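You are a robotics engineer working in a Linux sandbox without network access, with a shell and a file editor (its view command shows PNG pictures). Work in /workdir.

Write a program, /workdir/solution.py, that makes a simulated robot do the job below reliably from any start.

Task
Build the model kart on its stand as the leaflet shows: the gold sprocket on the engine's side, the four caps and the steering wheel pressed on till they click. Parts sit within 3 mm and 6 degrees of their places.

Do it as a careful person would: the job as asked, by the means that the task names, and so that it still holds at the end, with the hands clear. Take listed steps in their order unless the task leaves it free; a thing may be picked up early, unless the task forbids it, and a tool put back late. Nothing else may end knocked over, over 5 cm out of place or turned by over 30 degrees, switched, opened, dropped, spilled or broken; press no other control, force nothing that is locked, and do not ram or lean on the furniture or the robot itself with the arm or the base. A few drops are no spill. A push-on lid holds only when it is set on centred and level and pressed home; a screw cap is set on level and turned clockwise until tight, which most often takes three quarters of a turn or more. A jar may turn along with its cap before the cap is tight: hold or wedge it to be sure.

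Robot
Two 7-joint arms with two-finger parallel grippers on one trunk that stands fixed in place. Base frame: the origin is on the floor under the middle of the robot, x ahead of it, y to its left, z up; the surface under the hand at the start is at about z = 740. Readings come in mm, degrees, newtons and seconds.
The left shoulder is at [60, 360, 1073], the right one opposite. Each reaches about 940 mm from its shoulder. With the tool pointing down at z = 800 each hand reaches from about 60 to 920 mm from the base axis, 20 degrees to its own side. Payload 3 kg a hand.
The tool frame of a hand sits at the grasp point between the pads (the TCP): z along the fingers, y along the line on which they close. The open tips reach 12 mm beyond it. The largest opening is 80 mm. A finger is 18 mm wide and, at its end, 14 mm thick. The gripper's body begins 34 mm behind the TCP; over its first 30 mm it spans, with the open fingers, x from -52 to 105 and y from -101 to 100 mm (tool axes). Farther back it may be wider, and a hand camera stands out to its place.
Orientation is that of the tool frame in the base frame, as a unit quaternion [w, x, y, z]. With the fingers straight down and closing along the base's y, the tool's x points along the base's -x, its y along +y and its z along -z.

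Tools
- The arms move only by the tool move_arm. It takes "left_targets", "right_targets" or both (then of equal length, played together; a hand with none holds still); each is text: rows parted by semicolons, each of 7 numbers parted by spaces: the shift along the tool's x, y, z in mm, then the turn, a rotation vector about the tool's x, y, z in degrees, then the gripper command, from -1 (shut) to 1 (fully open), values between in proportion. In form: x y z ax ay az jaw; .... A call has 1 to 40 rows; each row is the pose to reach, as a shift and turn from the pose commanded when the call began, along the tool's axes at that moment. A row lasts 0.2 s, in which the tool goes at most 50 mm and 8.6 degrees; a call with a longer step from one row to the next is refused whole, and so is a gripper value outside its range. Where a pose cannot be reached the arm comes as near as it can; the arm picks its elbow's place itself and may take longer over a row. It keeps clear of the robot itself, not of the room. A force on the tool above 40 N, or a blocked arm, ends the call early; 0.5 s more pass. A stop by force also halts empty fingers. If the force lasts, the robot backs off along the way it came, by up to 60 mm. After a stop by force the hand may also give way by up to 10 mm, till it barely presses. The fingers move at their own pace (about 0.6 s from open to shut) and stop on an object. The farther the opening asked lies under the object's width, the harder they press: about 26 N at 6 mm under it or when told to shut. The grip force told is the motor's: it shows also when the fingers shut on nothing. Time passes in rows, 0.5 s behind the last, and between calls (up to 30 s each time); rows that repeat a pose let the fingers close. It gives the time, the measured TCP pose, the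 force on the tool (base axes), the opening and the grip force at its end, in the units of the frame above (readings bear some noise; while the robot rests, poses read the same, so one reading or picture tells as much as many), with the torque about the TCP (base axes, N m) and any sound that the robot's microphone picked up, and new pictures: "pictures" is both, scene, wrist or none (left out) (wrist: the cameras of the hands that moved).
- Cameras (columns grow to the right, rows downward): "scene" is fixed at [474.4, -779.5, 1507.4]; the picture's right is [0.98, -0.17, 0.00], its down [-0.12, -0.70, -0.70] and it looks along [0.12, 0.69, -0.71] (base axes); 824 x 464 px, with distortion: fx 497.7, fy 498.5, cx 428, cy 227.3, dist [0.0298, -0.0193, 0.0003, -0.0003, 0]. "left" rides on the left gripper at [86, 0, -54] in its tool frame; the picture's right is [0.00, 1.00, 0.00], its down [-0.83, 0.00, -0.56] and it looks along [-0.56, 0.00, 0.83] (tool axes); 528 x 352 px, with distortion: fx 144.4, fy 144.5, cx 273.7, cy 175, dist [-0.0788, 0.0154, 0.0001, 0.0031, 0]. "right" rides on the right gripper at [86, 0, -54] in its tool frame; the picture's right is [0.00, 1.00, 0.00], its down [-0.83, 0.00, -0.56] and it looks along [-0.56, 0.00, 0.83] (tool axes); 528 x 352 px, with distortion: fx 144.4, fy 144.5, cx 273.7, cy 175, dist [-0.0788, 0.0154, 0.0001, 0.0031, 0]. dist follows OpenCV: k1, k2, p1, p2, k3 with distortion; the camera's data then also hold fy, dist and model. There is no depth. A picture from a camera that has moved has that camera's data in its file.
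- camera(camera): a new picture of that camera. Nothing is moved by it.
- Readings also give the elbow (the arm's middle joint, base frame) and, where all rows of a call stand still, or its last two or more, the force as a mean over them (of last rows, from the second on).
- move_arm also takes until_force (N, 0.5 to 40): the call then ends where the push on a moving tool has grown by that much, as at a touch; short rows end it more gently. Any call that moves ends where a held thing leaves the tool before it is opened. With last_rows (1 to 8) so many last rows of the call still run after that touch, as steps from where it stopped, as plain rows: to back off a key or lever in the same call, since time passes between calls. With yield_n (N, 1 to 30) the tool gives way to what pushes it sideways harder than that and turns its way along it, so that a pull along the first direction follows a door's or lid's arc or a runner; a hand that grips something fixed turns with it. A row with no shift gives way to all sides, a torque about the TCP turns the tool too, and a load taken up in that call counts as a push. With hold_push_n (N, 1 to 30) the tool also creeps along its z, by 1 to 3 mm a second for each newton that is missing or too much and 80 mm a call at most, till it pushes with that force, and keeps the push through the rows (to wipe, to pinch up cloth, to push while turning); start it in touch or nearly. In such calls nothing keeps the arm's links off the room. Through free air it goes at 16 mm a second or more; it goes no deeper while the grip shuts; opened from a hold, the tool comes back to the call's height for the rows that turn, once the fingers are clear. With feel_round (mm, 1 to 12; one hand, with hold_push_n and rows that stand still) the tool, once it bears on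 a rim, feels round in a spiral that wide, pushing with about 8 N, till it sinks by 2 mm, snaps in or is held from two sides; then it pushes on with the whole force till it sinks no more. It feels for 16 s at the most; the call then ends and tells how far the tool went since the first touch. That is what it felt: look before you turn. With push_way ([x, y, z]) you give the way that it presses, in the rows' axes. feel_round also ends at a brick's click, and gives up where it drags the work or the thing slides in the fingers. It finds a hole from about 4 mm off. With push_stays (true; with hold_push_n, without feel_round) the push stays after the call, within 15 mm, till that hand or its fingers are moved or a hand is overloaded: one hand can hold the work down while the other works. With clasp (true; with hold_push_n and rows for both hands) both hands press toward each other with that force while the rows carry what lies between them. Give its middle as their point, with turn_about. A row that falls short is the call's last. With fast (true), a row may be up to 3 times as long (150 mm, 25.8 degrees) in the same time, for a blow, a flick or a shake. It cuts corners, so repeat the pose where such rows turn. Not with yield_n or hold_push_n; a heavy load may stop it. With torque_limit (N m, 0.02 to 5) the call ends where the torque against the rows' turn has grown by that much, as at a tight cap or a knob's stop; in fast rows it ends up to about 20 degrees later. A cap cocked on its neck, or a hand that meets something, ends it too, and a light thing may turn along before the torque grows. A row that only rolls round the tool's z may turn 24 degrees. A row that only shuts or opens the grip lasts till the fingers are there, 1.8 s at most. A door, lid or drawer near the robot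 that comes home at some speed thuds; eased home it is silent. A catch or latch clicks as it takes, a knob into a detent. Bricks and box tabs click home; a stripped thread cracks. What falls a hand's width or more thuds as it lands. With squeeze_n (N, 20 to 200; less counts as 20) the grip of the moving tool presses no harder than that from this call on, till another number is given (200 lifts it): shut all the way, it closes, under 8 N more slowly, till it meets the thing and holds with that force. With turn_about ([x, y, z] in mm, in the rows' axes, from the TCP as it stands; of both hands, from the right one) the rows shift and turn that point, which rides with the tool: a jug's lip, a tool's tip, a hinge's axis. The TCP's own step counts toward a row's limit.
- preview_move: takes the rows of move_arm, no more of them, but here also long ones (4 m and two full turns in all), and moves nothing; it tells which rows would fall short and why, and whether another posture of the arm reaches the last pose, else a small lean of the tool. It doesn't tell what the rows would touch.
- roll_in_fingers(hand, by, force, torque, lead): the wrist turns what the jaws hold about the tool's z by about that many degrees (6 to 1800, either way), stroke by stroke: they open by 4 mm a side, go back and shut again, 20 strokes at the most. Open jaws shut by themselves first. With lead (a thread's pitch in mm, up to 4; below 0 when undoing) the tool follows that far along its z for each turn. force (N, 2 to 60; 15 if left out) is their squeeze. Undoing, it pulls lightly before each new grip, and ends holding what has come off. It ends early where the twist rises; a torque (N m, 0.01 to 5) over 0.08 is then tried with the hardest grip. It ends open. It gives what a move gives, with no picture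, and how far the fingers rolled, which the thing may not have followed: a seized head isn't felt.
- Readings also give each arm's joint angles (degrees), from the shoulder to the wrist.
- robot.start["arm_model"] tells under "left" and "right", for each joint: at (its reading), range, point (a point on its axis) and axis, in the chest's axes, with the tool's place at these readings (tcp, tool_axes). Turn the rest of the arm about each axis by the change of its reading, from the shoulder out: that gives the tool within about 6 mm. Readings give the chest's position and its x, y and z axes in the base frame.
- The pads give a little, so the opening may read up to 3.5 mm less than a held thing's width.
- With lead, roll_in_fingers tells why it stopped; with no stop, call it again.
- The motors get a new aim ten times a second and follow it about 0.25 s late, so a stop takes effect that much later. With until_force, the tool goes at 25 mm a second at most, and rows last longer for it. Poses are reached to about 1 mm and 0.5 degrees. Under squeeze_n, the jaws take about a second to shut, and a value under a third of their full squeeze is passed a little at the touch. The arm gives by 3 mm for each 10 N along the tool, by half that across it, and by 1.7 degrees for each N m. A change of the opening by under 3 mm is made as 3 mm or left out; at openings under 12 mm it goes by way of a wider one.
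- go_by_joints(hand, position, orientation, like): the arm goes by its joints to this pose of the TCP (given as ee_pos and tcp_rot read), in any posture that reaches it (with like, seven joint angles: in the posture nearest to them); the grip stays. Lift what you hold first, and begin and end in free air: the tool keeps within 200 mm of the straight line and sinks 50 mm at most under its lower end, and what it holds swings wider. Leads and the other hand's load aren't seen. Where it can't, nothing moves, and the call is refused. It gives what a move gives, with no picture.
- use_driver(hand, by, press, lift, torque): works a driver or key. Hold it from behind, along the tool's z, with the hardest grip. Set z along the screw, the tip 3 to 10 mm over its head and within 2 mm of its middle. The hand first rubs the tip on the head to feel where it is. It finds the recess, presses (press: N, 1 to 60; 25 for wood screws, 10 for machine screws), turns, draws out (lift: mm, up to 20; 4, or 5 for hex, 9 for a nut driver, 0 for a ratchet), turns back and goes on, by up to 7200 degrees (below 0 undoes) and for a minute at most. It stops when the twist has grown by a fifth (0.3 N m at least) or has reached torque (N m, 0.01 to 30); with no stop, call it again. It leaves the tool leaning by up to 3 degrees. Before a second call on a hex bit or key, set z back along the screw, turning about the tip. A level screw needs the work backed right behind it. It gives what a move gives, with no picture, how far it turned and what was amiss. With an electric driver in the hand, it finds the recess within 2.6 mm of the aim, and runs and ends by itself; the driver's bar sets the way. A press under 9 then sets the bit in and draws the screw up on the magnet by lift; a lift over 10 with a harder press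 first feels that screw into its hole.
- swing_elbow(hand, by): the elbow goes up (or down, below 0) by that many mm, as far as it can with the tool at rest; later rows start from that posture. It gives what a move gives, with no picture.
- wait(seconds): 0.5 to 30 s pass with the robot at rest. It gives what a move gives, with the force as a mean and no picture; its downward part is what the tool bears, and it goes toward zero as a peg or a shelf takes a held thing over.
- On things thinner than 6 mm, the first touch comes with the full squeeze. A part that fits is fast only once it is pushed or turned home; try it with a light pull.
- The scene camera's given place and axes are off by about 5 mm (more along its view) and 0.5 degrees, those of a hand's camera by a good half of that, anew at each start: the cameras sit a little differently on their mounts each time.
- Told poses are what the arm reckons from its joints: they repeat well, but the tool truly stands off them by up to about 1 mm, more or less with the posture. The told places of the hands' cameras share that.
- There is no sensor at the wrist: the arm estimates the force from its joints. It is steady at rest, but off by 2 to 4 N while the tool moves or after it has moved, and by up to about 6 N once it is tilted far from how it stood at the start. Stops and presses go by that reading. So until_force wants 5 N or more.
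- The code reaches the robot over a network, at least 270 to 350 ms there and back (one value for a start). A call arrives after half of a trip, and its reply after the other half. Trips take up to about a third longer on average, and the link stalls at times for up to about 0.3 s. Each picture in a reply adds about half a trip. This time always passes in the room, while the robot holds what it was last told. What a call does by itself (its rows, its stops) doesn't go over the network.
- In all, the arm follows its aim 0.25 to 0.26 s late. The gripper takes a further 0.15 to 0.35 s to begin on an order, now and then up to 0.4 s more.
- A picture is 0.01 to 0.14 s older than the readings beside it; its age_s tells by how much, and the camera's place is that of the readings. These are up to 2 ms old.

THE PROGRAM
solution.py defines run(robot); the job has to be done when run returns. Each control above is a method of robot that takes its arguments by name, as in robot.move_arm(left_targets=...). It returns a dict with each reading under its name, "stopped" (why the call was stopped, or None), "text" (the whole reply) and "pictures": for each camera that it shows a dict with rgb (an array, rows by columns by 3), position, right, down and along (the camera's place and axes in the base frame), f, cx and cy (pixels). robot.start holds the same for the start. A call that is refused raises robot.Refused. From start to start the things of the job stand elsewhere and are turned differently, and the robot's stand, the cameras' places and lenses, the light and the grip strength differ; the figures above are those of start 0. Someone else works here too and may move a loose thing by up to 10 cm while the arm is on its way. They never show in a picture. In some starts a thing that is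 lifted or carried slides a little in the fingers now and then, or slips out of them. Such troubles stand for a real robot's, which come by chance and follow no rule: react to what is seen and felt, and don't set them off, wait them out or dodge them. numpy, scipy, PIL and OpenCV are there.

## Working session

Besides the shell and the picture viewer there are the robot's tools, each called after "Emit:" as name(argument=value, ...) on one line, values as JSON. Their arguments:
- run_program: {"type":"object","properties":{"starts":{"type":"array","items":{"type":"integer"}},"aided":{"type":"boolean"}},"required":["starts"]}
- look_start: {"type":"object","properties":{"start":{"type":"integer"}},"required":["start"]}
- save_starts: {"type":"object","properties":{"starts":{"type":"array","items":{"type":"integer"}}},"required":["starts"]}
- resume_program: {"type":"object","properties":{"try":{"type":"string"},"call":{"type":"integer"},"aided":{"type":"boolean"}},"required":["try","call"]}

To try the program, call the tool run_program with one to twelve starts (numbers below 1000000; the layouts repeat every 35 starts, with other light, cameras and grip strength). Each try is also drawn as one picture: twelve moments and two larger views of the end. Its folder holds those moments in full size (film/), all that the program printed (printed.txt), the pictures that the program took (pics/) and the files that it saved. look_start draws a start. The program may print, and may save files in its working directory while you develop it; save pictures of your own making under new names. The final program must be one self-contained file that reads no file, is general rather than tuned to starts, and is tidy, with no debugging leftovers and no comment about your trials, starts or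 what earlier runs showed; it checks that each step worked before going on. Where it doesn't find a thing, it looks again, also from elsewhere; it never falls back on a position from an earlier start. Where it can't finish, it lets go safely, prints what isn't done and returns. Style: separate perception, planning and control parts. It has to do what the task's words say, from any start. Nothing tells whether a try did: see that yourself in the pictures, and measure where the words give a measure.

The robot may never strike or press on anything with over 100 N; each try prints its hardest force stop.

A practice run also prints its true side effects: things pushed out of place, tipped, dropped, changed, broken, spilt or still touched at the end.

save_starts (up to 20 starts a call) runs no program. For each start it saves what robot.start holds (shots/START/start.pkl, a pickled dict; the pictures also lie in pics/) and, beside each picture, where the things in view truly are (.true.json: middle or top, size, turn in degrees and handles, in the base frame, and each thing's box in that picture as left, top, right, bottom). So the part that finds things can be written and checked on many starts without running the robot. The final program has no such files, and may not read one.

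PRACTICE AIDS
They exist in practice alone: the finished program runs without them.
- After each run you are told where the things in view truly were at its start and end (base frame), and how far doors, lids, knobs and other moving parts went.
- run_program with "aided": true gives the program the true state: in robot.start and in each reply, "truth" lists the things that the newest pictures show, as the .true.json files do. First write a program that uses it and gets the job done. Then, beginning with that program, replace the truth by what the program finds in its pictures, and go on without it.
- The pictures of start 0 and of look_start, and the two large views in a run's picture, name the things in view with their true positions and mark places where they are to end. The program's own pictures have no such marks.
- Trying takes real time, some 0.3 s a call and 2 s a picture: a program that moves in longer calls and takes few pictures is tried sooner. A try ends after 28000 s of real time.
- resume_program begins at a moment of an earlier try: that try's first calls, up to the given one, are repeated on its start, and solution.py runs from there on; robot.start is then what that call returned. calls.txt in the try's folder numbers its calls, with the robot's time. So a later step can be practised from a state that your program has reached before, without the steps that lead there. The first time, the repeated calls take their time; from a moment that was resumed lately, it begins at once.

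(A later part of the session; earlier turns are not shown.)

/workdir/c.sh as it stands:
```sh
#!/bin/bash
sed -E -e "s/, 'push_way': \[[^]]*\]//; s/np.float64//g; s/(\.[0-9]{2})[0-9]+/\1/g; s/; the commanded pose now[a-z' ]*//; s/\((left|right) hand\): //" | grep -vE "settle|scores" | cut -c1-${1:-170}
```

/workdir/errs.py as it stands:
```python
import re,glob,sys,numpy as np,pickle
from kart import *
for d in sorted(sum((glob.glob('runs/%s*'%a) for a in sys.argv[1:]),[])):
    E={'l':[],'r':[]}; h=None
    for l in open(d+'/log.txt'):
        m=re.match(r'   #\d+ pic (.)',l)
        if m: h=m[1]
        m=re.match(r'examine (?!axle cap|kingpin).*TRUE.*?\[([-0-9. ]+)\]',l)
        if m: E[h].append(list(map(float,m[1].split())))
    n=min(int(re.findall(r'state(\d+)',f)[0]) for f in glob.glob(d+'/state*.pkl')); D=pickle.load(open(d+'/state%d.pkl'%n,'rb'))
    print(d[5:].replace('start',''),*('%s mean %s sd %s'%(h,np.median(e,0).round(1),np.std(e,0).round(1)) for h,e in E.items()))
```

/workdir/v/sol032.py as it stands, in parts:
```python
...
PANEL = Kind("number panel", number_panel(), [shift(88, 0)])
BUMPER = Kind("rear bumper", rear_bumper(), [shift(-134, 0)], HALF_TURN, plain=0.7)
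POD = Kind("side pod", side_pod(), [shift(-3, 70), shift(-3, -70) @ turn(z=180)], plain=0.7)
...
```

```bash
cd /workdir && cat src/62_terrain.py; export OMP_NUM_THREADS=1 OPENBLAS_NUM_THREADS=1; python errs.py 032 033 | cut -c5-
```

```text
# ======================================================================================
# Planning: keeping clear of things
# The hand comes down and leaves straight up, so a map of heights tells all that matters.
# ======================================================================================

def tops(shape, pose, cells):
    """The height of a body's upper side over (x, y) cells; minus infinity beside it."""
    centre = carry(pose, shape.centre)
    eye = centre + 20000 * UP
    rays = unit(np.c_[cells, np.full(len(cells), centre[2])] - eye)
    return eye[2] + shape.cast(carry(inverse(pose), eye), rays @ pose[:3, :3])[0] * rays[:, 2]


def thinned(points, spacing):
    return points[np.unique(np.floor(points / spacing).astype(int), axis=0, return_index=True)[1]]


def probes_of(shape, spacing):
    """Points that stand for a shape in checks of clearance."""
    return thinned(np.vstack([shape.corners, shape.edges[:, :3], shape.skin]), spacing)


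ELBOW_ROOM = 50.0
FINGER_PROBES = probes_of(FINGER, 4.0)
WRIST_PROBES = np.vstack([spread_directions(40) * 62 - [0, 0, z] for z in (170, 220)])
PALM_PROBES = np.vstack([probes_of(PALM, 5.0)[probes_of(PALM, 5.0)[:, 2] > -50], probes_of(PALM, 12.0), WRIST_PROBES])


def finger_probes(openings, stride=1):
    """For each opening, points on both fingers in the tool's axes."""
    one = (FINGER_PROBES[::stride] + np.multiply.outer(openings, [0, 0.5, 0])[..., None, :]).astype(np.float32)
    return np.concatenate([one, one * np.float32([-1, -1, 1])], axis=-2)


def neighbours(part, pose, others):
    """Those of the other parts that are near a part if it is at a pose, the nearest first."""
    skin = cKDTree(carry(pose, part.kind.shape.skin))
    spaces = {other: skin.query(carry(other.pose, other.kind.shape.skin))[0].min() for other in others if other is not part}
    return sorted((other for other in spaces if spaces[other] < ELBOW_ROOM), key=spaces.get)


def hand_probes(opening):
    return np.vstack([finger_probes(np.array(opening)), PALM_PROBES])


def tips_on(point, tool):
    """The tool pose, shifted so that the lowest edge of the shut fingers is at a point."""
    corners = np.vstack([carry(pose, shape.corners) for shape, pose in fingers(tool, 0)])
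    return shift(*point - corners[corners[:, 2] < corners[:, 2].min() + 0.6].mean(0)) @ tool


class Terrain:
    """The heights of the ground and of bodies round a point, swollen by a row of margins."""

    def __init__(self, ground, bodies, middle, half, step=1.0, margins=(0, 1, 2, 3, 4, 6, 9)):
        self.corner, self.step, self.margins = np.array(middle[:2]) - half, step, np.array(margins)
        axes = [np.arange(low, low + 2 * reach, step) for low, reach in zip(self.corner, half)]
        self.grid = np.stack(np.meshgrid(*axes, indexing="ij"), axis=-1)
        self._raise(ground.height(self.grid).astype(np.float32), bodies)

    def cells(self, points):
        size = self.layers.shape[1:]
        rows, columns = (np.clip((points[..., k] - self.corner[k]) / self.step + 0.5, 0, size[k] - 1).astype(np.int32)
                         for k in (0, 1))
        return rows * size[1] + columns

    def lift(self, points):
        """How far points have to rise to keep the widest margin."""
        return (self.layers[-1].ravel()[self.cells(points)] - points[..., 2]).max()

    def margin(self, poses, probes):
        """For each pose the widest margin that its probes keep; -1 where they touch something."""
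        widest = np.full(len(poses), -1.0)
        for first in range(0, len(poses), 300):
            rows = np.arange(first, min(first + 300, len(poses)))
            points = carry(poses[rows], probes if probes.ndim == 2 else probes[rows])
            cells, levels = self.cells(points), points[..., 2]
            for margin, layer in zip(self.margins, self.layers):
                clear = (layer.ravel()[cells] < levels).all(1)
                rows, cells, levels = rows[clear], cells[clear], levels[clear]
                widest[rows] = margin
        return widest

    def _raise(self, heights, bodies):
        for shape, pose in bodies:
            corners = (carry(pose, shape.corners)[:, :2] - self.corner) / self.step
            window = tuple(slice(max(0, int(low)), max(0, int(high) + 2)) for low, high in zip(corners.min(0), corners.max(0)))
            if heights[window].size:
                own = tops(shape.solid, pose, self.grid[window].reshape(-1, 2)).reshape(heights[window].shape)
                heights[window] = np.maximum(heights[window], own)
        discs = [cv2.getStructuringElement(cv2.MORPH_ELLIPSE, (2 * round(margin / self.step) + 1,) * 2) for margin in self.margins]
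        self.plain = heights
        self.layers = np.array([cv2.dilate(heights, disc) + 0.6 + 0.3 * margin for disc, margin in zip(discs, self.margins)],
                               np.float32)

    def with_body(self, shape, pose):
        terrain = copy.copy(self)
        terrain._raise(self.plain.copy(), [(shape, pose)])
        return terrain

    def height(self, points):
        return self.plain.ravel()[self.cells(points)]

    def clearance(self, points):
        return np.maximum(points[..., 2] - self.height(points), -3)


150 l mean [-0.5  0.6  0.5] sd [0.8 0.5 1.1] r mean [1.4 0.1 1.2] sd [0.9 0.4 0.5]
151 l mean [-0.7  0.  -0.6] sd [0.3 0.4 1.3] r mean [1.  1.3 1.7] sd [0.3 0.4 0.9]
152 l mean [-0.7  0.4  0.6] sd [0.3 0.3 1.2] r mean [0.6 0.8 1.1] sd [0.3 0.3 0.5]
153 l mean [0.8 0.6 0.3] sd [0.3 0.5 1.4] r mean [-0.4 -0.4 -1.2] sd [0.3 0.3 0.5]
154 l mean [ 0.1 -1.3  1.2] sd [0.3 0.5 1.2] r mean [-0.4  0.8  1.8] sd [0.1 0.2 0.5]
155 l mean [ 0.5 -0.5 -0.1] sd [0.4 0.3 1. ] r mean [-1.   0.1  0.6] sd [0.3 0.3 0.5]
156 l mean [-0.2 -0.2  1.2] sd [0.5 0.4 1.1] r mean [-0.1  0.9  0.8] sd [0.4 0.2 0.6]
157 l mean [-0.   0.  -0.2] sd [0.2 0.3 1.1] r mean [-0.4 -0.7  0.5] sd [0.2 0.4 0.7]
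158 l mean [ 0.  -0.2  0.7] sd [0.4 0.4 1.2] r mean [-0.3  0.6  0.8] sd [0.3 0.2 0.5]
159 l mean [-0.2  0.4 -1.1] sd [0.5 0.2 1.4] r mean [-0.8 -0.6  0.3] sd [0.4 0.4 0.4]
160 l mean [ 0.3  0.5 -0.2] sd [0.4 0.3 1.7] r mean [-0.8 -0.1 -0.6] sd [0.4 0.3 0.4]
161 l mean [-1.5  0.4  0. ] sd [0.4 0.3 1. ] r mean [0.9 0.5 0.4] sd [0.3 0.4 0.5]
162 l mean [-0.2  0.7  0.6] sd [0.5 0.3 1.3] r mean [ 1.7 -0.5  1.5] sd [0.4 0.3 0.3]
163 l mean [-0.5  1.8 -1.2] sd [0.4 1.1 1.1] r mean [ 1.2 -0.7  1.5] sd [0.3 1.1 2. ]
164 l mean [-0.6  0.   1. ] sd [0.3 0.6 1.3] r mean [1.  0.6 1.6] sd [0.5 0.7 0.5]
165 l mean [-0.4 -0.6  0.8] sd [0.2 0.5 1.3] r mean [-0.3  1.2  1.1] sd [0.3 0.4 0.6]
166 l mean [-0.6 -0.8  0.2] sd [0.6 0.7 1.3] r mean [-0.6  0.8  1.2] sd [0.3 0.3 0.4]
167 l mean [0.1 0.9 0.4] sd [0.4 0.4 1.2] r mean [ 0.2 -0.4  1.1] sd [0.5 0.3 0.5]
```

```bash
cd /workdir && awk '/===== rear bumper/{f=1} f' runs/033_start162/log.txt | awk '/^   #/{n=$1} /40 N/{print n,"FORCE",$4,$5,$6,$7,$8,$9,$10,$11,$12,$13,$14,$15,$16} /^[a-zS=]/{print n,$0}' | grep -vE "confirm|reach True|grip [0-9]|make way|^#[0-9]* chassis|inspect.*True" | sed -E "s/np.float64//g; s/([0-9]\.[0-9])[0-9]+/\1/g; s/rear bumper/B/; s/ TRUE umper/ T/" | cut -c1-165 | head -60
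```

```text
 ===== B
#471 examine B (1.4, array([0.6, 0.1]), 'at 773.5 531.4 747.5 yaw -4 tilt 90 T [-0.5  0.6  1.5] yaw -84.0 tilt 90')
#475 examine B (1.4, array([0.4, 0.2]), 'at 773.4 531.7 747.8 yaw 21 tilt 90 T [-0.4  0.3  1.2] yaw -84.0 tilt 90')
#475 plan B ('left', False, False, 6.9, 22.5, 30.5, 44.5, '[756.9 530.0 760.8 | -8.7 176.8 -28.0]', '[-13.1 16.6 13.7 | 82.3 82.3 59.8]')
#483 in hand [0.3 0.1 -0.2 | 0.1 -0.2 -0.2] 1.2 at 773.2 531.6 787.2 yaw 104 tilt 90 T [-0.2  1.4  0.8] yaw 97.0 tilt 91
#484 SLIP
#484 fell at 587.0 -172.2 833.7 yaw 5 tilt 45
#491 examine B (1.3, array([ 67.3, 143.9]), 'at 552.9 -215.5 763.3 yaw 35 tilt 180 T [1.1 0.5 0.7] yaw 34.0 tilt 180')
#495 examine B (1.5, array([0.8, 0.1]), 'at 552.3 -215.3 762.9 yaw 35 tilt 180 T [1.7 0.3 1.1] yaw 34.0 tilt 180')
#495 plan B ('right', False, True, 7.0, 17.6, 31.6, 37.6, '[567.4 -237.3 768.3 | -143.1 75.2 38.4]', '[0.0 -26.7 8.4 | -23.5 -23.5 -87.8]')
#503 in hand [-0.7 0.0 -0.3 | 0.2 -0.2 -0.0] 1.1 at 550.9 -214.0 803.8 yaw -145 tilt 179 T [ 2.1 -1.   0.2] yaw 34.0 tilt 180
#504 go failed right (30.9, 0.5) [-26.2  65.1  45.7 118.9  89.9 110.2   6.7]
#507 go failed right (252.0, 73.4) [ -8.8  76.5  44.9  27.6  18.3 140.2 -78.3]
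#518 examine B (1.5, array([1.1, 0.2]), 'at 674.3 -261.2 762.8 yaw -90 tilt 180 T [ 1.7 -0.8  1.2] yaw 90.0 tilt 180')
#522 examine B (1.5, array([0.2, 0.1]), 'at 674.5 -261.1 762.8 yaw -89 tilt 180 T [ 1.5 -0.9  1.2] yaw 90.0 tilt 180')
#522 plan B ('right', False, True, 7.0, 17.6, 31.6, 37.6, '[701.2 -260.8 768.2 | 0.7 -149.9 0.2]', '[0.0 -26.7 8.4 | -23.5 23.5 87.8]')
#529 in hand [0.6 -0.2 -0.9 | -0.3 -0.8 -0.1] 1.4 at 673.3 -261.2 802.9 yaw -90 tilt 180 T [2.7 0.2 1.1] yaw 90.0 tilt 180
#530 go failed right (27.9, 0.1) [   7.7   48.1   12.3  121.2  115.3  136.9 -167.1]
#541 elbow right [16. 36.  0. 97.  0. 47. 16.] [ 58.  52. -52.  94.  47.  59. -10.] [261.0, -157.0, 1230.9]
#544 examine B (1.5, array([0.9, 0.2]), 'at 674.7 -262.3 762.7 yaw -90 tilt 180 T [ 2.3 -0.7  1.3] yaw 90.0 tilt 180')
#548 examine B (1.4, array([1. , 0.1]), 'at 675.7 -262.1 762.8 yaw -90 tilt 180 T [ 1.3 -0.9  1.2] yaw 90.0 tilt 180')
#548 plan B ('right', False, True, 7.0, 17.6, 31.6, 37.6, '[702.3 -262.1 768.3 | 173.8 0.3 -46.6]', '[0.0 -26.7 8.4 | -23.5 -23.5 -87.8]')
#555 in hand [-0.3 -0.1 -0.3 | 0.3 1.4 0.2] 1.2 at 674.0 -262.2 803.4 yaw -90 tilt 179 T [ 2.  -0.8  1.6] yaw 90.0 tilt 180
#556 go failed right (295.5, 170.8) [   4.7   62.4   11.4   26.6   -2.7  130.1 -159.6]
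#567 examine B (1.4, array([1.3, 0.3]), 'at 674.8 -261.9 762.8 yaw -90 tilt 180 T [ 2.2 -0.1  1.2] yaw 90.0 tilt 180')
#571 examine B (1.4, array([0.4, 0.1]), 'at 674.7 -261.5 762.6 yaw -90 tilt 180 T [ 2.3 -0.5  1.4] yaw 90.0 tilt 180')
#571 plan B ('right', False, True, 7.0, 17.6, 31.6, 37.6, '[701.4 -261.5 768.0 | 173.8 0.1 -46.7]', '[0.0 -26.7 8.4 | -23.5 -23.5 -87.8]')
#579 in hand [-0.3 -0.0 -0.5 | 0.4 0.9 0.2] 1.2 at 674.2 -260.8 803.4 yaw -90 tilt 179 T [ 2.8 -0.2  0.6] yaw 90.0 tilt 180
#580 go failed right (297.0, 171.4) [   5.4   64.    10.4   23.1   -2.5  131.4 -160.9]
#591 examine B (1.5, array([1. , 0.4]), 'at 675.7 -261.6 762.9 yaw -90 tilt 180 T [ 2.3 -0.4  1.1] yaw 90.0 tilt 180')
#595 examine B (1.4, array([0.2, 0.1]), 'at 675.7 -261.5 762.7 yaw -90 tilt 180 T [ 2.3 -0.5  1.3] yaw 90.0 tilt 180')
#595 plan B ('right', False, True, 7.0, 17.6, 31.6, 37.6, '[702.3 -261.4 768.1 | 173.8 0.1 -46.7]', '[0.0 -26.7 8.4 | -23.5 -23.5 -87.8]')
#603 in hand [-0.3 -0.1 -0.3 | 0.1 1.1 -0.0] 1.3 at 674.5 -260.8 802.7 yaw -91 tilt 179 T [ 2.5 -0.2  1.3] yaw 89.0 tilt 180
#604 go failed right (295.5, 171.4) [   4.1   59.8   12.    31.4   -2.7  127.5 -159.5]
#615 examine B (1.5, array([1.2, 0.3]), 'at 675.3 -262.3 762.7 yaw -90 tilt 180 T [ 1.7 -0.7  1.3] yaw 90.0 tilt 180')
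#619 examine B (1.4, array([0.4, 0.1]), 'at 675.3 -261.9 762.6 yaw -90 tilt 180 T [ 1.7 -1.1  1.4] yaw 90.0 tilt 180')
#619 plan B ('right', False, True, 7.0, 17.6, 31.6, 37.6, '[702.0 -261.7 768.0 | 0.6 -150.0 0.2]', '[0.0 -26.7 8.4 | -23.5 23.5 87.8]')
#627 in hand [0.9 -0.4 -0.9 | -0.4 -0.9 0.1] 1.3 at 673.9 -262.6 802.9 yaw -89 tilt 179 T [ 3.1 -0.4  1.1] yaw 91.0 tilt 179
#628 go failed right (26.5, 0.3) [   0.5   49.7   18.9  120.4  109.8  132.1 -169. ]
#639 elbow right [  0.  32.   0. 104.   0.  44.   0.] [ 50.  52. -59. 100.  52.  60. -29.] [292.0, -196.0, 1233.0]
#642 examine B (1.5, array([1.6, 0.4]), 'at 676.0 -261.2 762.5 yaw -90 tilt 180 T [2.  0.2 1.5] yaw 90.0 tilt 180')
#646 examine B (1.4, array([0.5, 0.1]), 'at 676.5 -261.1 762.5 yaw -90 tilt 180 T [1.5 0.1 1.5] yaw 90.0 tilt 180')
#646 plan B ('right', False, True, 7.0, 17.6, 31.6, 37.6, '[703.2 -261.0 767.9 | 173.8 0.1 -46.7]', '[0.0 -26.7 8.4 | -23.5 -23.5 -87.8]')
#654 in hand [-0.3 -0.1 -0.4 | 0.3 1.6 -0.1] 1.2 at 675.6 -260.1 803.0 yaw -91 tilt 178 T [ 2.4 -0.9  1. ] yaw 89.0 tilt 179
#655 go failed right (297.9, 172.1) [   1.8   62.1   21.6   28.2  -10.8  128.9 -157.7]
#666 examine B (1.5, array([1.9, 0.5]), 'at 674.6 -262.0 762.5 yaw -90 tilt 180 T [ 2.4 -0.   1.5] yaw 90.0 tilt 180')
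#670 examine B (1.4, array([0.3, 0.1]), 'at 674.7 -261.8 762.7 yaw -90 tilt 180 T [ 2.3 -0.2  1.3] yaw 90.0 tilt 180')
#670 plan B ('right', False, True, 7.0, 17.6, 31.6, 37.6, '[701.4 -261.7 768.1 | 173.8 0.4 -46.5]', '[0.0 -26.7 8.4 | -23.5 -23.5 -87.8]')
#677 in hand [-0.3 -0.2 -0.3 | 0.1 1.2 -0.0] 1.2 at 673.9 -261.4 802.1 yaw -90 tilt 179 T [ 2.1 -0.6  0.9] yaw 90.0 tilt 180
#678 go failed right (295.6, 170.8) [   1.9   59.7   18.7   32.3   -8.   127.6 -158.2]
#689 examine B (1.5, array([1. , 0.2]), 'at 675.4 -261.7 762.7 yaw -90 tilt 180 T [ 1.6 -0.3  1.3] yaw 90.0 tilt 180')
#693 examine B (1.4, array([0.8, 0.2]), 'at 676.2 -261.5 762.6 yaw -90 tilt 180 T [ 0.8 -0.5  1.4] yaw 90.0 tilt 180')
#693 plan B ('right', False, True, 7.0, 17.6, 31.6, 37.6, '[702.8 -261.4 768.0 | 173.8 0.4 -46.7]', '[0.0 -26.7 8.4 | -23.5 -23.5 -87.8]')
#701 in hand [-0.2 -0.1 -0.3 | 0.2 1.4 -0.1] 1.2 at 675.7 -261.2 802.7 yaw -90 tilt 179 T [ 2.3 -0.8  1.3] yaw 90.0 tilt 180
#702 go failed right (296.5, 171.3) [   3.1   61.7   17.1   28.4   -7.4  128.8 -158.8]
#713 examine B (1.5, array([1.1, 0.2]), 'at 675.2 -262.4 762.8 yaw -90 tilt 180 T [ 1.8 -0.6  1.2] yaw 90.0 tilt 180')
#717 examine B (1.4, array([0.4, 0.1]), 'at 675.4 -262.1 762.7 yaw -89 tilt 180 T [ 1.6 -0.9  1.3] yaw 90.0 tilt 180')
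#717 plan B ('right', False, True, 7.0, 17.6, 31.6, 37.6, '[702.1 -261.8 768.1 | 0.8 -149.9 0.2]', '[0.0 -26.7 8.4 | -23.5 23.5 87.8]')
#725 in hand [0.8 -0.4 -0.7 | -0.1 -0.8 0.0] 1.3 at 675.2 -262.3 803.1 yaw -89 tilt 179 T [ 2.8 -0.7  0.9] yaw 91.0 tilt 180
#726 go failed right (26.3, 0.3) [  -3.4   50.8   23.   120.5  107.7  129.1 -169.7]
```

```bash
cd /workdir && ls && wc -l src/*.py
```

```text
__pycache__
both.sh
build.sh
c.sh
cal.py
cal2.py
cal3.py
cal4.py
ch.pkl
clk.sh
colour_data.py
colour_fit.py
colours.pkl
dev_survey.py
devlib.py
devtail.py
diag.py
dn.py
e1.py
e2.py
endpics.py
errs.py
ev.sh
exp1.py
fit_ch.py
fit_fing.py
fit_mount.py
fit_parts.py
fitted.txt
hl.py
ih.py
ih1.py
ih2.py
ih3.py
ih4.py
kart.py
kart_old.py
kit_guess.py
lg.sh
lint.py
mfit.py
mkref.py
mosaic.py
mount.pkl
ortho.py
pf.py
pics
pl.py
poses.pkl
pt.sh
ptest.py
ranks.py
rep.py
rests.py
resume.txt
rev.py
rev2.py
runs
rv.py
setfn.py
shots
sl.sh
slides.py
solution.py
src
start0
stats.py
stock.py
sv.py
t.py
t1.py
t2.py
v
watch.py
wy.py
wy2.py
   263 src/10_geometry.py
   203 src/20_kit.py
   128 src/25_parts.py
   193 src/30_views.py
   150 src/40_fit.py
   369 src/45_search.py
   180 src/50_world.py
    84 src/60_reach.py
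   107 src/62_terrain.py
   155 src/64_grips.py
   255 src/66_planner.py
    67 src/68_sights.py
   172 src/80_arms.py
   105 src/85_scout.py
   246 src/88_handler.py
   150 src/90_builder.py
  2827 total
```

```bash
cd /workdir && cat src/80_arms.py
```

```text
# ======================================================================================
# Control: the arms
# ======================================================================================

TOUCH, MOST_ROWS = 7.0, 40
SOUNDS = {"snap": 1, "click": 1, "pop": -1}


class Slip(Exception):
    """What a hand held has left its fingers or moved in them."""


class Arms:
    """Moves the hands and keeps the newest readings; clicks counts the push fits heard to go home and not to come off."""

    def __init__(self, robot):
        self.robot = robot
        self.biases = dict.fromkeys(HANDS, np.zeros(3))
        self._read(robot.start)
        self.pairs = {hand: [(self.pose(hand), camera_pose(robot.start["pictures"][hand]))] for hand in HANDS}
        self.mounts = {hand: mount_of(self.pairs[hand])[0] for hand in HANDS}
        self.kinematics = {hand: Kinematics(robot.start, hand) for hand in HANDS}
        self.asked = dict.fromkeys(HANDS, FULL_OPENING)
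        self.held_widths = {}
        self.clicks = 0

    def _read(self, reply):
        self.reply = reply
        self.poses = {hand: shift(*self.biases[hand]) @ self._told_pose(hand) for hand in HANDS}

    def _told_pose(self, hand):
        w, x, y, z = self.reply[hand + "_tcp_rot"]
        return frame(self.reply[hand + "_ee_pos"], Rotation.from_quat([x, y, z, w]).as_matrix())

    def _moved(self, hand, reply):
        self._read(reply)
        self.clicks += sum(change * reply.get("heard", "").count(sound) for sound, change in SOUNDS.items())
        if hand in self.held_widths and abs(self.opening(hand) - self.held_widths[hand]) > 3:
            self.held_widths[hand] = self.opening(hand)
            raise Slip
        return not reply["stopped"]

    def align(self):
        """Brings the hands' readings into line with the told places of their cameras."""
        for hand in HANDS:
            self.mounts[hand], self.biases[hand] = mount_of(self.pairs[hand])
        self._read(self.reply)

    def pose(self, hand):
        return self.poses[hand]

    def opening(self, hand):
        return self.reply[hand + "_grip_width"]

    def joints(self, hand):
        return np.array(self.reply[hand + "_joint angles"])

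    def is_at(self, hand, goal, slack=3.0):
        distance, angle = gap_between(self.pose(hand), goal)
        return distance < slack and angle < 0.7 * slack

    def _rows(self, hand, steps, **options):
        jaw = 2 * self.asked[hand] / FULL_OPENING - 1
        rows = np.c_[steps[:, :3, 3], rotvec(steps), np.full(len(steps), jaw)]
        text = "; ".join(" ".join(f"{value:.3f}" for value in row) for row in rows)
        return self._moved(hand, self.robot.move_arm(**{hand + "_targets": text}, **options))

    def glide(self, hand, *goals, step=42.0, swing=7.5, rest=0, **options):
        """Goes in straight lines through the goals and rests for some rows, unless something stops it."""
        while goals:
            poses = in_steps([self.pose(hand), *goals], step, swing) + [goals[-1]] * rest
            poses, goals = poses[:MOST_ROWS], poses[MOST_ROWS:]
            if not self._rows(hand, inverse(self.pose(hand)) @ poses, **options) or not self.is_at(hand, poses[-1], 5):
                return

    def creep(self, hand, goal, step=4.0, force=TOUCH):
        """Goes slowly and stops at a touch; tells whether it got to the goal."""
        self.glide(hand, goal, step=step, swing=3, rest=1, until_force=force)
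        return self.is_at(hand, goal, 2)

    def set_opening(self, hand, opening):
        self.held_widths.pop(hand, None)
        self.asked[hand] = opening
        self._rows(hand, np.eye(4)[None])

    def grip(self, hand, width):
        """Shuts the fingers; tells whether they hold something of that width."""
        self.set_opening(hand, 0)
        if -3 < self.opening(hand) - width < 2.5:
            self.held_widths[hand] = self.opening(hand)
        return hand in self.held_widths

    def push_down(self, hand, force, rows, **options):
        down = (self.pose(hand)[:3, :3].T @ -UP).tolist()
        self._rows(hand, np.array([np.eye(4)] * rows), hold_push_n=force, push_way=down, **options)

    def go_by_joints(self, hand, goal):
        x, y, z, w = Rotation.from_matrix(goal[:3, :3]).as_quat()
        like = self.kinematics[hand].solve([goal])[0][0]
        try:
            self._moved(hand, self.robot.go_by_joints(hand=hand, position=goal[:3, 3].tolist(),
                                                      orientation=[w, x, y, z], like=like.tolist()))
        except self.robot.Refused:
            return False
        return self.is_at(hand, goal, 5)

    def is_mirrored(self, hand):
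        """Whether the shoulder has turned round, which leaves its first joint little room."""
        return abs(self.joints(hand)[2]) > 100

    def raise_elbow(self, hand):
        """Takes the elbow back up if it has wandered to one side."""
        usual = self.kinematics[hand].solve([self.pose(hand)])[0][0]
        if abs(usual[4] - self.joints(hand)[4]) > 45:
            note("elbow", hand, usual.round(), self.joints(hand).round(), self.reply[hand + "_elbow"])  #dev
            with contextlib.suppress(self.robot.Refused):
                self._moved(hand, self.robot.swing_elbow(hand=hand, by=300))
            note("      now", self.joints(hand).round(), self.reply[hand + "_elbow"])  #dev

    def shoot(self, hand):
        """A picture from a hand's camera, and the opening of its fingers."""
        picture = self.robot.camera(camera=hand)["pictures"][hand]
        self.pairs[hand].append((self._told_pose(hand), camera_pose(picture)))
        note("      settle", tell(inverse(self.poses[hand]) @ camera_pose(picture) @ inverse(self.mounts[hand])), picture["age_s"])  #dev
        self.poses[hand] = camera_pose(picture) @ inverse(self.mounts[hand])
        return picture, self.opening(hand)


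class Pilot:
    """Takes the hands through free air; the one that isn't working is parked."""

    def __init__(self, arms, world):
        self.arms, self.world = arms, world
        self.out = set(HANDS)

    def planner(self, part=None, **options):
        return Planner(self.world, self.arms.kinematics, part, **options)

    def park(self, hand):
        """Takes an empty hand out of the way."""
        self._travel(hand, parking(hand), hand_probes(self.arms.opening(hand)))
        self.out.discard(hand)

    def go(self, hand, goal, load=np.zeros((0, 3)), alone=True):
        """Brings the hand, with the points of its load, to the goal; tells whether it got there."""
        for other in self.out - {hand} if alone else ():
            self.park(other)
        self.out.add(hand)
        probes = np.vstack([hand_probes(self.arms.opening(hand)), finger_probes(np.array(self.arms.asked[hand])), load])
        return self._travel(hand, goal, probes)

    def _travel(self, hand, goal, probes):
        if self.arms.is_mirrored(hand):
            self._unwind(hand, goal)
        self.arms.raise_elbow(hand)
        return self._follow(hand, goal, probes) or (self._unwind(hand, goal) and self._follow(hand, goal, probes))

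    def _follow(self, hand, goal, probes):
        arms = self.arms
        room = self.planner().room if self.world.chassis is not None else None
        arms.glide(hand, *route(arms.kinematics[hand], room, arms.pose(hand), arms.joints(hand), goal, probes), rest=1)
        return arms.is_at(hand, goal, 5)

    def _unwind(self, hand, goal):
        """Goes up into free air, and there by its joints into a posture that suits the goal."""
        note("go failed", hand, gap_between(self.arms.pose(hand), goal), self.arms.joints(hand))  #dev
        arms, kinematics = self.arms, self.arms.kinematics[hand]
        eased = shift(z=50) @ kinematics.eased(arms.pose(hand), arms.joints(hand))
        arms.glide(hand, eased, in_free_air(kinematics, eased))
        return arms.pose(hand)[2, 3] > FREE_HEIGHT - 60 and arms.go_by_joints(hand, in_free_air(kinematics, goal))
```

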